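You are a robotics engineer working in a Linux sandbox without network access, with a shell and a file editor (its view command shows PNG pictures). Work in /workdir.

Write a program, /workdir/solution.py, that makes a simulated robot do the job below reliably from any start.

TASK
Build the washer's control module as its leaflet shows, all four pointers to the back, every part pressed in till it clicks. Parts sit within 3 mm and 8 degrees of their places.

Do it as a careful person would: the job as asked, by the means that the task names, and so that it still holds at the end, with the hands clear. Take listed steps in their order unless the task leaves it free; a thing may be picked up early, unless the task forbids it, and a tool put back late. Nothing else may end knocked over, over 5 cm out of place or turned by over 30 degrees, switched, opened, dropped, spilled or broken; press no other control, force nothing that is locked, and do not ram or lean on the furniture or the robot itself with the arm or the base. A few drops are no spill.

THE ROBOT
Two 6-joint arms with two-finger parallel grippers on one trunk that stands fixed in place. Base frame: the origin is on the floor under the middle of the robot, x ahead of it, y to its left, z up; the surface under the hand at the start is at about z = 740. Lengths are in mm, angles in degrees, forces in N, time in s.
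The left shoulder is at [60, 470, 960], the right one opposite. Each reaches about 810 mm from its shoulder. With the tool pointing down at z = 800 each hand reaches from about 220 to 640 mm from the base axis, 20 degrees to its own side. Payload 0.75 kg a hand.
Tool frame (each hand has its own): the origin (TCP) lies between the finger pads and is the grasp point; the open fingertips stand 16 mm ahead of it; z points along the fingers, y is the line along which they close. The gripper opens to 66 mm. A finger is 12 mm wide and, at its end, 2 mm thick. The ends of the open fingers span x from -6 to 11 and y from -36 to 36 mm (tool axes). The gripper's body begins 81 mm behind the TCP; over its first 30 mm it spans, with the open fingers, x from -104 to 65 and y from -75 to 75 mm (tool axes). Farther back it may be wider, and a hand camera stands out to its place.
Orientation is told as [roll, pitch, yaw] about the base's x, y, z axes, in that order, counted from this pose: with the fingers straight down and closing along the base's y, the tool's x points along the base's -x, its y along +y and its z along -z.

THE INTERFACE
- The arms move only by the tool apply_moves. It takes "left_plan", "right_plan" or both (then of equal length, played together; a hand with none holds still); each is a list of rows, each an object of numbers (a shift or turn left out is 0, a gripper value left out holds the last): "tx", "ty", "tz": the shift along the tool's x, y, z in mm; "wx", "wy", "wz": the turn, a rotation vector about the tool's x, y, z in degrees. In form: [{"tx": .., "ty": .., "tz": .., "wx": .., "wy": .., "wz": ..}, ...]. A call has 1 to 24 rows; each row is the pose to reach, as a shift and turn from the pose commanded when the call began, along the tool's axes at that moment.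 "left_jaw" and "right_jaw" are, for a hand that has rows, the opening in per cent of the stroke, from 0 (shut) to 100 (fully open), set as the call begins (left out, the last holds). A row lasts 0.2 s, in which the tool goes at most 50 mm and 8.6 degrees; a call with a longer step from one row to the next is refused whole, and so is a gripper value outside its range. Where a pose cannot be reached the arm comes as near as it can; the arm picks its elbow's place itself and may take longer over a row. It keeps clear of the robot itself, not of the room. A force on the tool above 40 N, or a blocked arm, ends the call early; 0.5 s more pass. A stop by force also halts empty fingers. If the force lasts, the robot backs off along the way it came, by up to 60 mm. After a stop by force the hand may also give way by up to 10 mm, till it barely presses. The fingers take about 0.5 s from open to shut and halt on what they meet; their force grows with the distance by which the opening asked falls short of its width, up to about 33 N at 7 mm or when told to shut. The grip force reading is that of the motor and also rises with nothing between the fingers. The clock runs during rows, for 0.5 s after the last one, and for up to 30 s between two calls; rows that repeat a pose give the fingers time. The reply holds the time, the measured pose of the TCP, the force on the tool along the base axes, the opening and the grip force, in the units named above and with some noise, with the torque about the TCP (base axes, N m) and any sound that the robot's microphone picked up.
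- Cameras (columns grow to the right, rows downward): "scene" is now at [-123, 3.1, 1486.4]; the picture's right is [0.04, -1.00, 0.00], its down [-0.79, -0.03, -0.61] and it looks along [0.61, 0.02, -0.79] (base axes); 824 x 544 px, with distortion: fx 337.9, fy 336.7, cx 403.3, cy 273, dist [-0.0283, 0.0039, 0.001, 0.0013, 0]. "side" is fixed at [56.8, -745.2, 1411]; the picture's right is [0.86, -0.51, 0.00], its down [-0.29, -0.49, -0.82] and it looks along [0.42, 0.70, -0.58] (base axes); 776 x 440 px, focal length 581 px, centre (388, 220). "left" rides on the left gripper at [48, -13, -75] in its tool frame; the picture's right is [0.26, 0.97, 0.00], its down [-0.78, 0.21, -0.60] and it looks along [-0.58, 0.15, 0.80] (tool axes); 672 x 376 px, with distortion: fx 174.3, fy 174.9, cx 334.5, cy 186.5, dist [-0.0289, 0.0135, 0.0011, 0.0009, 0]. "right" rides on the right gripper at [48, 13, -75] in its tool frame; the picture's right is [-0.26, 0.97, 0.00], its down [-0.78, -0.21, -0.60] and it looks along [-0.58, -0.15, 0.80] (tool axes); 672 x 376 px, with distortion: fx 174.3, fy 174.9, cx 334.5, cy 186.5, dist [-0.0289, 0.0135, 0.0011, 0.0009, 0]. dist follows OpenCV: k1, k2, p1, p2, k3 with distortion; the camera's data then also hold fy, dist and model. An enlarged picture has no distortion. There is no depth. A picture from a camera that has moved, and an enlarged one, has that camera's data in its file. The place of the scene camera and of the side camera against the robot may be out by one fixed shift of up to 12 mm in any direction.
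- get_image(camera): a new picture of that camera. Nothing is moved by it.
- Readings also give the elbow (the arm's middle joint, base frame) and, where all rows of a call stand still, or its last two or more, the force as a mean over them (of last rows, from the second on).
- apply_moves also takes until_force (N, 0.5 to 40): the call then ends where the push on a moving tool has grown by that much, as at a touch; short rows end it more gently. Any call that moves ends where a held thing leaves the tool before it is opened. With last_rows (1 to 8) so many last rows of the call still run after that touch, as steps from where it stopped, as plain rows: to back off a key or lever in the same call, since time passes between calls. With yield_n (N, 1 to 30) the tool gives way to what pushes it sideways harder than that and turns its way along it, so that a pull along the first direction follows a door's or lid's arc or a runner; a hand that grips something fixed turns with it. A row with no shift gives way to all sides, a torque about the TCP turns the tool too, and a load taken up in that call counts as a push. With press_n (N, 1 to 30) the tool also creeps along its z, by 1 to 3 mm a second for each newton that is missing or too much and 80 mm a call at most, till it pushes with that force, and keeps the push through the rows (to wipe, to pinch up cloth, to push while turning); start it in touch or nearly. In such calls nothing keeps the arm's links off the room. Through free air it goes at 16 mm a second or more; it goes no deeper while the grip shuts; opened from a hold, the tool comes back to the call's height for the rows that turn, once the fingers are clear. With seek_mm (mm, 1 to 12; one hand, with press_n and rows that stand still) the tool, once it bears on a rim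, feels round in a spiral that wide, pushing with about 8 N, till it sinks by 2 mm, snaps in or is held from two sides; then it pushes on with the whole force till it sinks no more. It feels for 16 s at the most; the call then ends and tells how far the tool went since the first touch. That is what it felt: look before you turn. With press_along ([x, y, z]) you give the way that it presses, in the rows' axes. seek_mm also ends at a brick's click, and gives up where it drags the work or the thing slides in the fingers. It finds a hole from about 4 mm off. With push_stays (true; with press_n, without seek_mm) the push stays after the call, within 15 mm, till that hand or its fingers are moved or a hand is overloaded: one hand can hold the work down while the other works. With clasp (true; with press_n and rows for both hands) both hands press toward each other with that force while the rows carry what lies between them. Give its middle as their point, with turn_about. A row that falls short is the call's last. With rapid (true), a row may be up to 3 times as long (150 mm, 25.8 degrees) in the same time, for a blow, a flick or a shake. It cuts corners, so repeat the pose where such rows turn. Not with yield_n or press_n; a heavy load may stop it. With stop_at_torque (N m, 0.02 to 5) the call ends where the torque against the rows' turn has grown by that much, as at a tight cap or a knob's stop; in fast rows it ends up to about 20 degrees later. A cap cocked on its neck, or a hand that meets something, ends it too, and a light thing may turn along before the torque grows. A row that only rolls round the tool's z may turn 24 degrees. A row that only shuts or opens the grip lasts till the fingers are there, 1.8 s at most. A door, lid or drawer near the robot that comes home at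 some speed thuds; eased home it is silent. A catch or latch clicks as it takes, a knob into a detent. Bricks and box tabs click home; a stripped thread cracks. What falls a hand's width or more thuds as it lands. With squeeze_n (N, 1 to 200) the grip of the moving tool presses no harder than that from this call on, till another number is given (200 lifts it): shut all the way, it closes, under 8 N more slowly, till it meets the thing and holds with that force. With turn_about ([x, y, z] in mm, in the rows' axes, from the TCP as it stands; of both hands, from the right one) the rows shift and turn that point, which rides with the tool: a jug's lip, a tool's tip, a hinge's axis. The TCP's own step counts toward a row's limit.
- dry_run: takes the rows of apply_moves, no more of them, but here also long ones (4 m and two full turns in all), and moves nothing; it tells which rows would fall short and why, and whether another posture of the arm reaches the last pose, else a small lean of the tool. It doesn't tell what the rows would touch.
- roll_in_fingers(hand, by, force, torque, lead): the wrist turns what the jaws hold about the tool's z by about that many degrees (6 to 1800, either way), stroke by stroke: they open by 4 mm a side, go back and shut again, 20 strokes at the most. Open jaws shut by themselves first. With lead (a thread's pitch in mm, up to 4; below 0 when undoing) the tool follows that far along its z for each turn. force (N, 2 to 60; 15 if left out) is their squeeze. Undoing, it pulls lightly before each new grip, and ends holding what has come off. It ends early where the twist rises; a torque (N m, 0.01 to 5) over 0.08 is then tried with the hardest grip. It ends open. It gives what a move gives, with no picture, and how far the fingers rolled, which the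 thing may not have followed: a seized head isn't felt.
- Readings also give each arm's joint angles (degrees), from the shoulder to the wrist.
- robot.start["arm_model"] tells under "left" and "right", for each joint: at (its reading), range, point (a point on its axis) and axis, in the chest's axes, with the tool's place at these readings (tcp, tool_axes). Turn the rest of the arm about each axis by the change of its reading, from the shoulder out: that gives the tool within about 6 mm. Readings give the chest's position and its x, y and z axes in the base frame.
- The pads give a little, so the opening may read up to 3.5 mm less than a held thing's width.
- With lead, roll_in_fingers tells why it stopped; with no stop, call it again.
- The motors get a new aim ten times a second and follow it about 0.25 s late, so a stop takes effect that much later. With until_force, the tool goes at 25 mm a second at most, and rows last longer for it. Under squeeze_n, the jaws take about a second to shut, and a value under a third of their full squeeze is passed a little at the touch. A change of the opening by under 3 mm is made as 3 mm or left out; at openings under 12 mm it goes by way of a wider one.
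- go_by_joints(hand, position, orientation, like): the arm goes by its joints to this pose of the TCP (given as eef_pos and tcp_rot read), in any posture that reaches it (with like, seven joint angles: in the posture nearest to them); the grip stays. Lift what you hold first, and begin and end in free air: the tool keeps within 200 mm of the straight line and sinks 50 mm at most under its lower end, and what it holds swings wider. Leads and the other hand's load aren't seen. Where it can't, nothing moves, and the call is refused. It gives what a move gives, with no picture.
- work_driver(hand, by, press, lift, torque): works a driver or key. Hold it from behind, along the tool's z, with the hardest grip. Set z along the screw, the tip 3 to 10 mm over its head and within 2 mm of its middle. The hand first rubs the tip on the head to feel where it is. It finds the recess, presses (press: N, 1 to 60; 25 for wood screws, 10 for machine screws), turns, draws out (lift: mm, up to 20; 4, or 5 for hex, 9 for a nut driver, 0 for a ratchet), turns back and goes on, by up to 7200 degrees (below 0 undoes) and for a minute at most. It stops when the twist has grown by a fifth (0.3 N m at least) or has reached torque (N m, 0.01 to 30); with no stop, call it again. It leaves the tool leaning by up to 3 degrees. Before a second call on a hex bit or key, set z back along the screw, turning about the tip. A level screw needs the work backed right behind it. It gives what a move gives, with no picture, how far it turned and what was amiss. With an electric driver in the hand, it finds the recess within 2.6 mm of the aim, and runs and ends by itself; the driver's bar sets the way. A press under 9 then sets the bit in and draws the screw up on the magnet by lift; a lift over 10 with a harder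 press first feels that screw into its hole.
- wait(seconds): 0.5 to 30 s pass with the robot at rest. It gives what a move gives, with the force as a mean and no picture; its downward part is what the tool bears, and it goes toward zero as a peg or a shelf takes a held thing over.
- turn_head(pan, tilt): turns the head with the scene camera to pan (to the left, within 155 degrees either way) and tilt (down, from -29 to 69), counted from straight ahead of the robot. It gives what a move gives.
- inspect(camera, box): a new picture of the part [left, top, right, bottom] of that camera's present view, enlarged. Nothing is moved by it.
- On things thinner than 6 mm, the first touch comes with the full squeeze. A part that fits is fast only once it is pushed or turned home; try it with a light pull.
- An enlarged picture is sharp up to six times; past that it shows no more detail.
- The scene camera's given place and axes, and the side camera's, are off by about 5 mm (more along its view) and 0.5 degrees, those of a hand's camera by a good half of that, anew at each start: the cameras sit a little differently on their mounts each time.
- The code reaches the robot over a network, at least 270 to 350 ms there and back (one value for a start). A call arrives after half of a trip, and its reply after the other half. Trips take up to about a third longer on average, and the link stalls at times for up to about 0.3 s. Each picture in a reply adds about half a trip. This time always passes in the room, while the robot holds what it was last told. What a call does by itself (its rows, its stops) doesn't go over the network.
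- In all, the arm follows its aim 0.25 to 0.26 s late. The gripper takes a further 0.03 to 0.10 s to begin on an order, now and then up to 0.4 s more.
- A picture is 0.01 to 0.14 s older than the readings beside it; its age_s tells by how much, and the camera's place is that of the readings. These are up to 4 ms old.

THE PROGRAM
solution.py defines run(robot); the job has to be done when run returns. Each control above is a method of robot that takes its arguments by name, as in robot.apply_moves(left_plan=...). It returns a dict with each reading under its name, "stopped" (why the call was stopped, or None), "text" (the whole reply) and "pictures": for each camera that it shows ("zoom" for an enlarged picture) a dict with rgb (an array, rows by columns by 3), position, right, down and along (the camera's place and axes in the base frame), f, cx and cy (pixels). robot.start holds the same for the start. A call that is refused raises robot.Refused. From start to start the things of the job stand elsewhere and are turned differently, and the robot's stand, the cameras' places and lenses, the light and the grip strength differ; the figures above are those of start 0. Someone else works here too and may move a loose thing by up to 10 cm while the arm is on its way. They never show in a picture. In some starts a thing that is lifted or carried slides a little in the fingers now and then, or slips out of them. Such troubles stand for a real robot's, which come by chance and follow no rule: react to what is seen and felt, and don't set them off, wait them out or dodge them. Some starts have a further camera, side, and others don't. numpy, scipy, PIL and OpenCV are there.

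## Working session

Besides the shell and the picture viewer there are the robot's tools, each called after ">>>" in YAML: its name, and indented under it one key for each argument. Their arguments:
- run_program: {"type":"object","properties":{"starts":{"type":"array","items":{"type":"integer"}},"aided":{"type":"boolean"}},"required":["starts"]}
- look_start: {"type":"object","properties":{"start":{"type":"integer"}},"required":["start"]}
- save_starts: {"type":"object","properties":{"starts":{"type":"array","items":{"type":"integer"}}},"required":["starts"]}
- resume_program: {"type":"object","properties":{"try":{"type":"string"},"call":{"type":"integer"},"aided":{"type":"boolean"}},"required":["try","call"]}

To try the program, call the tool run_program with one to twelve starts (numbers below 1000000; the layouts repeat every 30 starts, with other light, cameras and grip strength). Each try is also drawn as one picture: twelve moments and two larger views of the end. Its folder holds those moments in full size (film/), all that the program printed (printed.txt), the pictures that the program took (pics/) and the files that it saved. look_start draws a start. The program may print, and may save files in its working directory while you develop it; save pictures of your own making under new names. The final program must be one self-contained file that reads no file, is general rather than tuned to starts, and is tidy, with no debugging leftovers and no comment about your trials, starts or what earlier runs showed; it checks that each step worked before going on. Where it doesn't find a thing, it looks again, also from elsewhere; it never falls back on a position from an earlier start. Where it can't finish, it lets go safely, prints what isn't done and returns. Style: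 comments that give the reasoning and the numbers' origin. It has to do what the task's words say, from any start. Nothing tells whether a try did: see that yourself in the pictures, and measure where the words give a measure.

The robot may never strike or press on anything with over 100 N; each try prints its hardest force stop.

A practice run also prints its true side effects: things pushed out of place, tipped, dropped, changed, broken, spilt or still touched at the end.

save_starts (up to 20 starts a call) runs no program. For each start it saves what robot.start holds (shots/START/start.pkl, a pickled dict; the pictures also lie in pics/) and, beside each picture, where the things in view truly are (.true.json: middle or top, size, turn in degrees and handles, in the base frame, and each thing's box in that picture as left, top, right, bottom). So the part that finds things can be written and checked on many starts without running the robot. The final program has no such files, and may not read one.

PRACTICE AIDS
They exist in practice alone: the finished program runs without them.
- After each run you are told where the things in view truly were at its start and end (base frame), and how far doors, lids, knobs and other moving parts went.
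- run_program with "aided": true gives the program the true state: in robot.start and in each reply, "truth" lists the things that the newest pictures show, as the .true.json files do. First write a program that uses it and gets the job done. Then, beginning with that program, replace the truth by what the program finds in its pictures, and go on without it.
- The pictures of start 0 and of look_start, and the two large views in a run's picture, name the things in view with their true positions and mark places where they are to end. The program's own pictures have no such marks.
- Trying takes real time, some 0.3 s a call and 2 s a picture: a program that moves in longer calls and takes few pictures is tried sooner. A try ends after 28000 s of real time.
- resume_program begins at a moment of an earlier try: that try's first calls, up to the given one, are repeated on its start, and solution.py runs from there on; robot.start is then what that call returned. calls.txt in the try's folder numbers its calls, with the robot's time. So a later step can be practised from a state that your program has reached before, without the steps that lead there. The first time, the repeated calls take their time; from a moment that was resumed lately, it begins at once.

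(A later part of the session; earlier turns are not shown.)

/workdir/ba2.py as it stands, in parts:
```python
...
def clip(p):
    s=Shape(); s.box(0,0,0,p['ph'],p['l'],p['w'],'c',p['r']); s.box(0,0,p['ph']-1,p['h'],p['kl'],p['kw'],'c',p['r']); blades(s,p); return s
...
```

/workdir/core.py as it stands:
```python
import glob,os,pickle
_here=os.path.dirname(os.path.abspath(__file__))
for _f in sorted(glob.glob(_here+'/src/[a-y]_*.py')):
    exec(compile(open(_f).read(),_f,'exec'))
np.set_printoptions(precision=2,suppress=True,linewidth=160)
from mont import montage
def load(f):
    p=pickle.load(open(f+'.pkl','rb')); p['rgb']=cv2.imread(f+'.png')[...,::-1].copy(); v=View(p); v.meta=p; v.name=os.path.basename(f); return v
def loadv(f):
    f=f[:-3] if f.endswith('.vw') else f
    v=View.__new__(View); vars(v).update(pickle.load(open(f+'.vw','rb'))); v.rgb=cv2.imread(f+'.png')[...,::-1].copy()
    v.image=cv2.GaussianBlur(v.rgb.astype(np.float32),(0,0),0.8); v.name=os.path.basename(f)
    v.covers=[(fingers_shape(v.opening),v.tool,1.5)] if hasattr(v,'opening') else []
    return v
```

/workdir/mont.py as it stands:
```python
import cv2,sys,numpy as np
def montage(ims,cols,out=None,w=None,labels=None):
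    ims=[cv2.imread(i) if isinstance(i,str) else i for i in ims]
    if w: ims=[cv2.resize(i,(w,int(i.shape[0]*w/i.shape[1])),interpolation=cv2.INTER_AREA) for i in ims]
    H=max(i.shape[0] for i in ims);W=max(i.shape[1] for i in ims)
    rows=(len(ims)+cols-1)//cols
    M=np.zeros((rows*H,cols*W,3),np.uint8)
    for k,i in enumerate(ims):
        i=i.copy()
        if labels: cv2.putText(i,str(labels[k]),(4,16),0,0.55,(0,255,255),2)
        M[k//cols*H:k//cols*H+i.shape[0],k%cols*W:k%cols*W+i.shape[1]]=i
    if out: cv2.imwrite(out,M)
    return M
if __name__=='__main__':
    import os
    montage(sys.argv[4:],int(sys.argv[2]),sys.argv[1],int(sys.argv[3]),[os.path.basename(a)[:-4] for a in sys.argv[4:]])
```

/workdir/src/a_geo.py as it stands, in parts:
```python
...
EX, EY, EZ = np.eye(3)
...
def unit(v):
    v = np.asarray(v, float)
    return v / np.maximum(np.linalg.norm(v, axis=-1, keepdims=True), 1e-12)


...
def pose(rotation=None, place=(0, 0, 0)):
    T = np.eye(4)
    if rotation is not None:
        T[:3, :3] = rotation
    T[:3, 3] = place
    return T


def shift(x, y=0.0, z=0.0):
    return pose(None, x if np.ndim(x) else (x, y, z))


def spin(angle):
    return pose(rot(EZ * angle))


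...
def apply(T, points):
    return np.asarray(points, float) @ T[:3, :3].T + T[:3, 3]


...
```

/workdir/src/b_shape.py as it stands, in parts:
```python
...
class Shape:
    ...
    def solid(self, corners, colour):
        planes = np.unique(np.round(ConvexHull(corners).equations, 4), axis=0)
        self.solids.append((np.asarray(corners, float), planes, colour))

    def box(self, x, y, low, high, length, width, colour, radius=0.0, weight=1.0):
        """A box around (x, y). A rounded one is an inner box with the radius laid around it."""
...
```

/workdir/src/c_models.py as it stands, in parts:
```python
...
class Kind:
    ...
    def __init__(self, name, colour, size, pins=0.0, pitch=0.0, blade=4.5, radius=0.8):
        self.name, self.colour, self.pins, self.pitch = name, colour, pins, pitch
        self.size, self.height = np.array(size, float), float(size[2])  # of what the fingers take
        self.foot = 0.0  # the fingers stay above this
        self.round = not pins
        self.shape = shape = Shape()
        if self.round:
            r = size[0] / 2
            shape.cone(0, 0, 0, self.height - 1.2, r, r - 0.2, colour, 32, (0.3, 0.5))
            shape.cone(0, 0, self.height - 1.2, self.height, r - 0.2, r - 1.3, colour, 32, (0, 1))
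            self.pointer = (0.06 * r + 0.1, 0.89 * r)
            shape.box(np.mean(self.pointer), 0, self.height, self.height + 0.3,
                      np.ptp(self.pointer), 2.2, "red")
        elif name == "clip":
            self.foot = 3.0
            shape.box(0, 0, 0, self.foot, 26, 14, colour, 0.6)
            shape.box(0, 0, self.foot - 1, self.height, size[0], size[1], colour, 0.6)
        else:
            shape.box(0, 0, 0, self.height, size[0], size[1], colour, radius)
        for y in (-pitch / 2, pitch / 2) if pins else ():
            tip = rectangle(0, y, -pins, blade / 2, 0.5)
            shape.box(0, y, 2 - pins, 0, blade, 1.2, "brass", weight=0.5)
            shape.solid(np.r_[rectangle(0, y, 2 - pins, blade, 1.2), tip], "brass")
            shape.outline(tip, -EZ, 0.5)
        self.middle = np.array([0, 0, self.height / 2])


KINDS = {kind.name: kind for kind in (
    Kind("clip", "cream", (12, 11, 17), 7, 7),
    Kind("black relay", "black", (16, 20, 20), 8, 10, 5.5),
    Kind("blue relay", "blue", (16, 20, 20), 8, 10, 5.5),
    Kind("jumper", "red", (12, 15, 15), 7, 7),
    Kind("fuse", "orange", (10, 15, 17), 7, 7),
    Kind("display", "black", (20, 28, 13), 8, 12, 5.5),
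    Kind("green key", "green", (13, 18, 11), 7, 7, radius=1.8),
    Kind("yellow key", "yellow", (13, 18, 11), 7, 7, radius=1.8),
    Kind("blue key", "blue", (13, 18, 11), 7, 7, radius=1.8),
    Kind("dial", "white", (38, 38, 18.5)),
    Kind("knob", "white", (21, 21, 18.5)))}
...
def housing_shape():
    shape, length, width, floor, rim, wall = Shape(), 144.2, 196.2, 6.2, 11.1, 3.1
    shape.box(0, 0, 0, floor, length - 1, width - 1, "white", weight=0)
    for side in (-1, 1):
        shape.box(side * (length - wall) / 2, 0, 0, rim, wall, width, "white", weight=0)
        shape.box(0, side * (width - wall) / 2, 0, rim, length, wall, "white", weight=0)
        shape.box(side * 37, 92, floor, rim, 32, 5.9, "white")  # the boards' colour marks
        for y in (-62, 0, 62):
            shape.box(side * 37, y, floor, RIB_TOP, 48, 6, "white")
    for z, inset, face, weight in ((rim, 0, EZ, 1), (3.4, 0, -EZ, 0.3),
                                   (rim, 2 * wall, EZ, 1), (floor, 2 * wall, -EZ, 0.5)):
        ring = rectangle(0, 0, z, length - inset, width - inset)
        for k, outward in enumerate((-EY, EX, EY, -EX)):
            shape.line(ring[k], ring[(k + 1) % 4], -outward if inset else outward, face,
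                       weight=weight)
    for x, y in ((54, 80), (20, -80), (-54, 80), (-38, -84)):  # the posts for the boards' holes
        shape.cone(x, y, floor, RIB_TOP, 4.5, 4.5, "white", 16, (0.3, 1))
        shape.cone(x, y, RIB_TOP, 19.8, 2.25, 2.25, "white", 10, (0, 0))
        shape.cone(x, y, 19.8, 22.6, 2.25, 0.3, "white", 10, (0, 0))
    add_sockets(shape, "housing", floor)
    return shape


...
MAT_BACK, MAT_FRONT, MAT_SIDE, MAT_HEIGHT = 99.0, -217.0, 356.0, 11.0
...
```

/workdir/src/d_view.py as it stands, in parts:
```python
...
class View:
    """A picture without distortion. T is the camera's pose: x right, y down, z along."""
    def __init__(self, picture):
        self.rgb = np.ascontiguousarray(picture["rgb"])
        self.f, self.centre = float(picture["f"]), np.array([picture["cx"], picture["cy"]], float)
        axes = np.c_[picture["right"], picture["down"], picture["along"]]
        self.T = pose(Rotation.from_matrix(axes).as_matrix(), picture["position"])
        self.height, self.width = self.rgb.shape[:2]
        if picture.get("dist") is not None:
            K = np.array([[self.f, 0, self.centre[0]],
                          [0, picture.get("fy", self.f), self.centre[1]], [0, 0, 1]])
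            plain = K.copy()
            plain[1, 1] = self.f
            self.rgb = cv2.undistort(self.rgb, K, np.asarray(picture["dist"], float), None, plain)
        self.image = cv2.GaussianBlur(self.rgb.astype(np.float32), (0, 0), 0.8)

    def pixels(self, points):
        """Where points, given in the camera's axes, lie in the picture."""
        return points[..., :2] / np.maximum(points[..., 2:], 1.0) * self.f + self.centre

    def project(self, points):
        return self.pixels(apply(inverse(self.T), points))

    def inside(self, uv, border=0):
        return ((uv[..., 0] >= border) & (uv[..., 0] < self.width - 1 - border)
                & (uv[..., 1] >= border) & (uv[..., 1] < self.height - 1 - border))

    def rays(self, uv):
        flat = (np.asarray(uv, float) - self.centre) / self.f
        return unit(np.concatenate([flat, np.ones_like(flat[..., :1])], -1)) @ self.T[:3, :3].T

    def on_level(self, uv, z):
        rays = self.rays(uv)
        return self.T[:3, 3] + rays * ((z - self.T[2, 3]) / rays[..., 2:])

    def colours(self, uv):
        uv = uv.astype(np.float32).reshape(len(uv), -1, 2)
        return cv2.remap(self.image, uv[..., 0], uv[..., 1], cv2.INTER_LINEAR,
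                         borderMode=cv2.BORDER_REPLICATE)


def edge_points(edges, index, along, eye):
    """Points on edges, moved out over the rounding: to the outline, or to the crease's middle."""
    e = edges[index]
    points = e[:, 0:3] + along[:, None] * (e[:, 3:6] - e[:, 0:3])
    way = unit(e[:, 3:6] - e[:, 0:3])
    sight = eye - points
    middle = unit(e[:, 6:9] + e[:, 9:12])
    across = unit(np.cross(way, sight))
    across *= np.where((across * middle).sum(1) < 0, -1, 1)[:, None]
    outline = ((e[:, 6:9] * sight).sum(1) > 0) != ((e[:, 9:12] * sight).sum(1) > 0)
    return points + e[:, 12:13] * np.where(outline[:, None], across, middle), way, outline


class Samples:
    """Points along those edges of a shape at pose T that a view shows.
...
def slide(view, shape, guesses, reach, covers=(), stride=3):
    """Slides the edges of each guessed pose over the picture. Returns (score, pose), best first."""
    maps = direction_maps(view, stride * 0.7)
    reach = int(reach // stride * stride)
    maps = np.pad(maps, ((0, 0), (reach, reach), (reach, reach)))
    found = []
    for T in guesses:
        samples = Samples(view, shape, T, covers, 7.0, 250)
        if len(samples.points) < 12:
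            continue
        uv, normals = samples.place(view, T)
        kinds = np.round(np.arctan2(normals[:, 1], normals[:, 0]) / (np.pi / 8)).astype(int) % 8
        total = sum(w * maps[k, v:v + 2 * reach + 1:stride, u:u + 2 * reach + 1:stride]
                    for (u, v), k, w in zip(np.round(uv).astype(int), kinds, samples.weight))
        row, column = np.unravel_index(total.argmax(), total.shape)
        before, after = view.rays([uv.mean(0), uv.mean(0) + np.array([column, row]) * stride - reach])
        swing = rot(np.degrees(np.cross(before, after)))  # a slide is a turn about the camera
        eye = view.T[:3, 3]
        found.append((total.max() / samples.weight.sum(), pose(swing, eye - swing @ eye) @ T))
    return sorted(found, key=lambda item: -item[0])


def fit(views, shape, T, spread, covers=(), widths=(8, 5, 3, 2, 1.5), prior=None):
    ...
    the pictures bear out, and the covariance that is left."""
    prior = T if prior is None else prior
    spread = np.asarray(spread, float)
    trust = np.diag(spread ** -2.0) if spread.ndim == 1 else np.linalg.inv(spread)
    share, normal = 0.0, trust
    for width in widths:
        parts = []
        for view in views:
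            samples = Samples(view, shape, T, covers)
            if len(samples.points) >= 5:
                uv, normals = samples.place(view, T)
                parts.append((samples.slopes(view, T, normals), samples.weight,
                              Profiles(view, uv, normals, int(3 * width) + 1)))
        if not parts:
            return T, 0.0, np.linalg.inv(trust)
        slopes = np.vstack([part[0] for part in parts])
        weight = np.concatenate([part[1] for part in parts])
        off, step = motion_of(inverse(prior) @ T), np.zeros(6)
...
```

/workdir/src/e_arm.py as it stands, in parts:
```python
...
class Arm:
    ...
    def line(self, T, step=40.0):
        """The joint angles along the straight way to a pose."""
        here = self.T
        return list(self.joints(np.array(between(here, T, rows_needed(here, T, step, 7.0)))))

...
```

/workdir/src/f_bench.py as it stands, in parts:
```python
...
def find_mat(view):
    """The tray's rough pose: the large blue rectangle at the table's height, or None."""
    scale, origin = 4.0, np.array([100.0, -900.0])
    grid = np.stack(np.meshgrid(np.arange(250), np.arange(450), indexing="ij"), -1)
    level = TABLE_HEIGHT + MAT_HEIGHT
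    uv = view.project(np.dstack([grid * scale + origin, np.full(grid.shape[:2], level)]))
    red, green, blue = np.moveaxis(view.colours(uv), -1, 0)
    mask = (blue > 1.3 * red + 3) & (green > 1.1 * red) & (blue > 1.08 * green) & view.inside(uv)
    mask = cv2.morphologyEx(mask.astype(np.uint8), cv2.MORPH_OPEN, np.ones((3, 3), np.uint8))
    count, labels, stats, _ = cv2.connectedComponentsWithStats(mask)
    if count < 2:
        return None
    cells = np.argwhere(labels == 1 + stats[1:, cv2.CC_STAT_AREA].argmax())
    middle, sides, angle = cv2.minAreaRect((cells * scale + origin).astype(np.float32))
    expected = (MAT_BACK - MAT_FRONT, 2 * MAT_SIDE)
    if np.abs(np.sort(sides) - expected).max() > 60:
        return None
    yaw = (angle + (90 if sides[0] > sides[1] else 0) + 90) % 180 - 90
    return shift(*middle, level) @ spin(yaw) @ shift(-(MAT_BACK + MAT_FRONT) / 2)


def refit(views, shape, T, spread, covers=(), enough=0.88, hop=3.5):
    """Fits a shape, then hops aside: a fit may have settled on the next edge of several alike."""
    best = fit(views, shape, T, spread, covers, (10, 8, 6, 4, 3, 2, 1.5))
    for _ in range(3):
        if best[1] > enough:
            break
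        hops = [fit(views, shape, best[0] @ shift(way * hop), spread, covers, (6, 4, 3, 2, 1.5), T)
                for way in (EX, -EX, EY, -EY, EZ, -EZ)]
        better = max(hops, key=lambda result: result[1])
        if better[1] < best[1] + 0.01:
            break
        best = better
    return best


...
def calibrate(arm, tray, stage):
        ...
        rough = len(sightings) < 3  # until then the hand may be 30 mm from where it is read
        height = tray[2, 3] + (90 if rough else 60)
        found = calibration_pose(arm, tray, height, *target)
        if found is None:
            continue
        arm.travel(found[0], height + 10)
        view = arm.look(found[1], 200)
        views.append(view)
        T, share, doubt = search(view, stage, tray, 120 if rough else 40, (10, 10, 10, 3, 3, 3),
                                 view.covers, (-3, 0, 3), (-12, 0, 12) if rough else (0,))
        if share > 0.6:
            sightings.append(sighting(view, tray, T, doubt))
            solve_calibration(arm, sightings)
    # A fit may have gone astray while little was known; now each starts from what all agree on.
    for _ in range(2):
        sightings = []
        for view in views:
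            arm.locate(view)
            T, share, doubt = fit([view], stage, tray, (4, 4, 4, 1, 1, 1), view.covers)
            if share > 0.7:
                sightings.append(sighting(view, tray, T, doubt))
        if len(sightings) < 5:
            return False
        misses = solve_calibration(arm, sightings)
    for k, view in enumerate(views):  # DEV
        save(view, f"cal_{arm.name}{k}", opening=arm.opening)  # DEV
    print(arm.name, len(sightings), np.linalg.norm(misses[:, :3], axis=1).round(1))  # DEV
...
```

View /workdir/tmp/o.png

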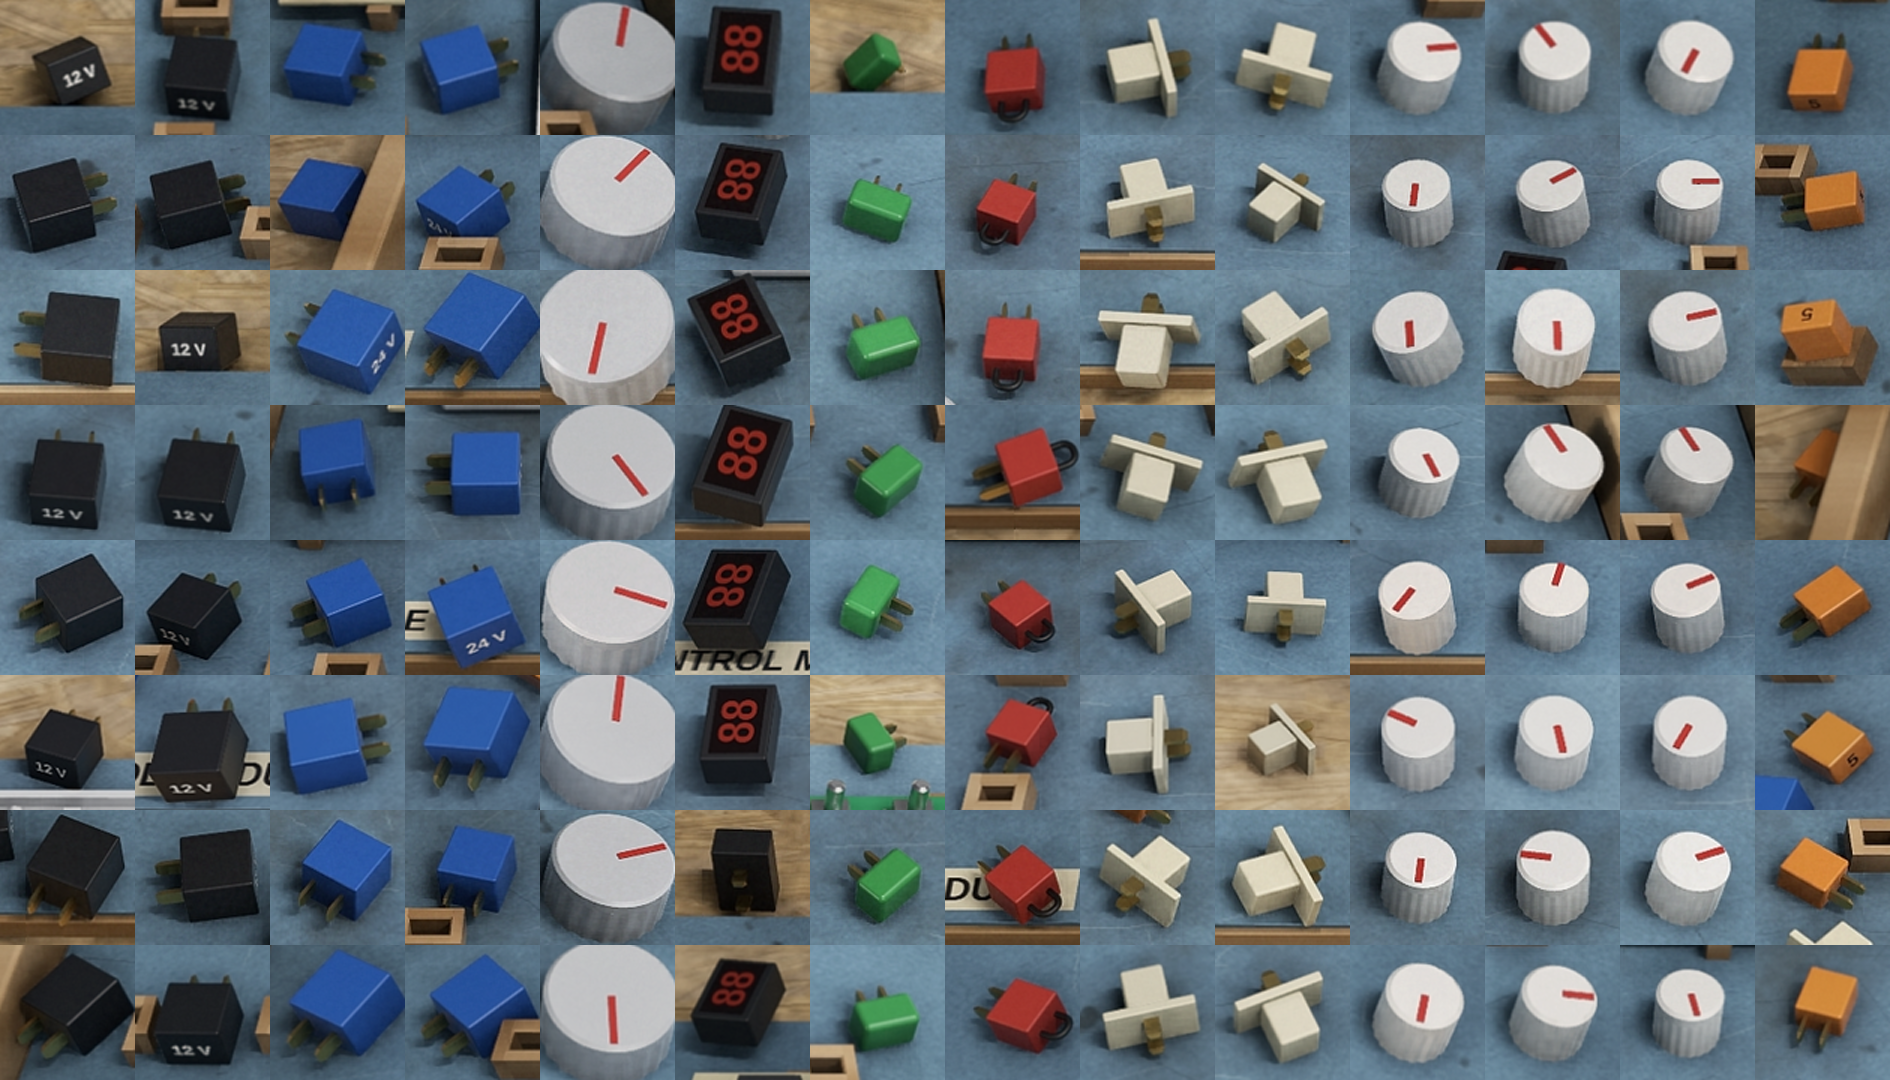

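```bash
cd /workdir && python - <<'EOF'
s=open('src/d_view.py').read()
s=s.replace('''        self.image = cv2.GaussianBlur(self.rgb.astype(np.float32), (0, 0), 0.8)

''','''        self.image = cv2.GaussianBlur(self.rgb.astype(np.float32), (0, 0), 0.8)
        self.covers = []               # what stands before this camera itself
        self.white = np.full(3, 200.0)  # how white looks to it

    def lens(self):
        return np.array([[self.f, 0, self.centre[0]], [0, self.f, self.centre[1]], [0, 0, 1]])

    def facing(self, point, size, grain):
        """What this camera would show if turned to a point: size mm, at grain mm to a pixel."""
        eye, count = self.T[:3, 3], int(size / grain)
        along = unit(point - eye)
        right = unit(np.cross(self.T[:3, 1], along))
        axes = np.c_[right, np.cross(along, right), along]
        f = np.linalg.norm(point - eye) / grain
        fine = int(np.clip(self.f / f, 1, 4))  # drawn finer first, so that no detail aliases
        middle = (count * fine - 1) / 2
        back = self.lens() @ self.T[:3, :3].T @ axes @ np.linalg.inv(
            [[f * fine, 0, middle], [0, f * fine, middle], [0, 0, 1]])
        rgb = cv2.warpPerspective(self.rgb, back, (count * fine,) * 2,
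                                  flags=cv2.INTER_LINEAR | cv2.WARP_INVERSE_MAP)
        view = View(dict(rgb=cv2.resize(rgb, (count, count), interpolation=cv2.INTER_AREA), f=f,
                         cx=(count - 1) / 2, cy=(count - 1) / 2, position=eye, right=axes[:, 0],
                         down=axes[:, 1], along=along))
        view.covers, view.white = self.covers, self.white
        return view

    def paint(self, image, corners, value):
        """Fills the outline of a convex solid, which is cut off 10 mm before the camera."""
        seen = (corners - self.T[:3, 3]) @ self.T[:3, :3]
        near = seen[:, 2] < 10
        if near.all():
            return
        if near.any():
            a, way = seen[near][:, None], seen[~near] - seen[near][:, None]
            seen = np.r_[seen[~near], (a + way * (10 - a[..., 2:]) / way[..., 2:]).reshape(-1, 3)]
        outline = cv2.convexHull((self.pixels(seen) * 16).round().astype(np.int32))
        cv2.fillConvexPoly(image, outline, value, shift=4)

''',1)
s=s.replace('''            samples = Samples(view, shape, T, covers)
            if len''','''            samples = Samples(view, shape, T, [*covers, *view.covers])
            if len''').replace("Samples(view, shape, T, covers, 7.0, 250)","Samples(view, shape, T, [*covers, *view.covers], 7.0, 250)")
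open('src/d_view.py','w').write(s)

s=open('src/f_bench.py').read()
i=s.index('    mask = (blue > 1.3'); j=s.index('def refit')
s=s[:i]+'''    for blueness in (1.25, 1.15, 1.35, 1.05):  # the light's colour varies; the wood is under 0.8
        mask = (blue > blueness * red) & (green > red) & view.inside(uv)
        mask = cv2.morphologyEx(mask.astype(np.uint8), cv2.MORPH_OPEN, np.ones((3, 3), np.uint8))
        count, labels, stats, _ = cv2.connectedComponentsWithStats(mask)
        for label in 1 + np.flatnonzero(stats[1:, cv2.CC_STAT_AREA] > 3000):
            cells = np.argwhere(labels == label) * scale + origin
            middle, sides, angle = cv2.minAreaRect(cells.astype(np.float32))
            if np.abs(np.sort(sides) - (MAT_BACK - MAT_FRONT, 2 * MAT_SIDE)).max() < 50:
                yaw = (angle + (90 if sides[0] > sides[1] else 0) + 90) % 180 - 90
                return shift(*middle, level) @ spin(yaw) @ shift(-(MAT_BACK + MAT_FRONT) / 2)
    return None


'''+s[j:]
s=s.replace('''(10, 10, 10, 3, 3, 3),
                                 view.covers, (-3''','''(10, 10, 10, 3, 3, 3),
                                 (), (-3''').replace("(4, 4, 4, 1, 1, 1), view.covers)","(4, 4, 4, 1, 1, 1))")
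open('src/f_bench.py','w').write(s)

s=open('src/c_models.py').read()
s=s.replace('''        for y in (-pitch / 2, pitch / 2) if pins else ():''','''        if name == "display":  # its digits tell which face is the top
            shape.box(0, 0, self.height, self.height + 0.1, 9, 14, "red", weight=0)
        for y in (-pitch / 2, pitch / 2) if pins else ():''')
s=s.replace('''        self.middle = np.array([0, 0, self.height / 2])
''','''        self.middle = np.array([0, 0, self.height / 2])
        self.colours = list(dict.fromkeys(solid[2] for solid in shape.solids))  # the body's first
        # How it can rest on a flat top: the axis of its own that then points up. A clip leans 4
        # degrees on its plate's edge. Poses that differ by half a turn about Z look alike.
        ups = [EZ, -EZ, EX] if self.round else [EX, EY, -EZ, EZ][:4 if name == "display" else 3]
        if name == "clip":
            ups = [unit((0, 1, -0.085)), unit((1, 0, -0.48)), -EZ]
        self.rests = [pose(Rotation.align_vectors([EZ], [up])[0].as_matrix()) for up in ups]

    def resting(self, rest, yaw, x, y, level):
        """Its pose with its middle over (x, y) when it rests on a level."""
        T = spin(yaw) @ self.rests[rest] @ shift(-self.middle)
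        return shift(x, y, level - apply(T, self.shape.corners)[:, 2].min()) @ T
''')
s=s.replace('''    for side in (-1, 1):
        shape.box(x, side * 364.1''','''    shape.box(-202, 282, 0, 0.1, 24, 100, "cream", weight=0)  # the label
    for side in (-1, 1):
        shape.box(x, side * 364.1''')
open('src/c_models.py','w').write(s)
s=open('core.py').read()
s=s.replace("    v.covers=[","    v.white=getattr(v,'white',np.full(3,200.))\n    v.covers=[")
open('core.py','w').write(s)
EOF
cat > tmp/lab.py <<'EOF'
import sys; sys.path.insert(0,'/workdir')
from core import *
v=loadv('runs/013_start4/scene')
gx,gy=np.meshgrid(np.arange(-170,-300,-.25),np.arange(400,150,-.25),indexing='ij')
im=v.colours(v.project(apply(v.tray,np.dstack([gx,gy,0*gx])))).astype(np.uint8)[...,::-1].copy()
for x in range(-170,-300,-10): cv2.putText(im,str(x),(0,int((-170-x)*4)+4),0,.4,(0,0,255)); cv2.line(im,(40,int((-170-x)*4)),(60,int((-170-x)*4)),(0,0,255))
for y in range(400,150,-20): cv2.putText(im,str(y),(int((400-y)*4),12),0,.4,(0,0,255)); cv2.line(im,(int((400-y)*4),14),(int((400-y)*4),40),(0,0,255))
b=cv2.imread('runs/013_start4/cal_left1.png');c=cv2.imread('runs/013_start4/cal_left2.png')
montage([im,c],2,'tmp/o.png',900)
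EOF
python tmp/lab.py
```

```text
(no output)
```

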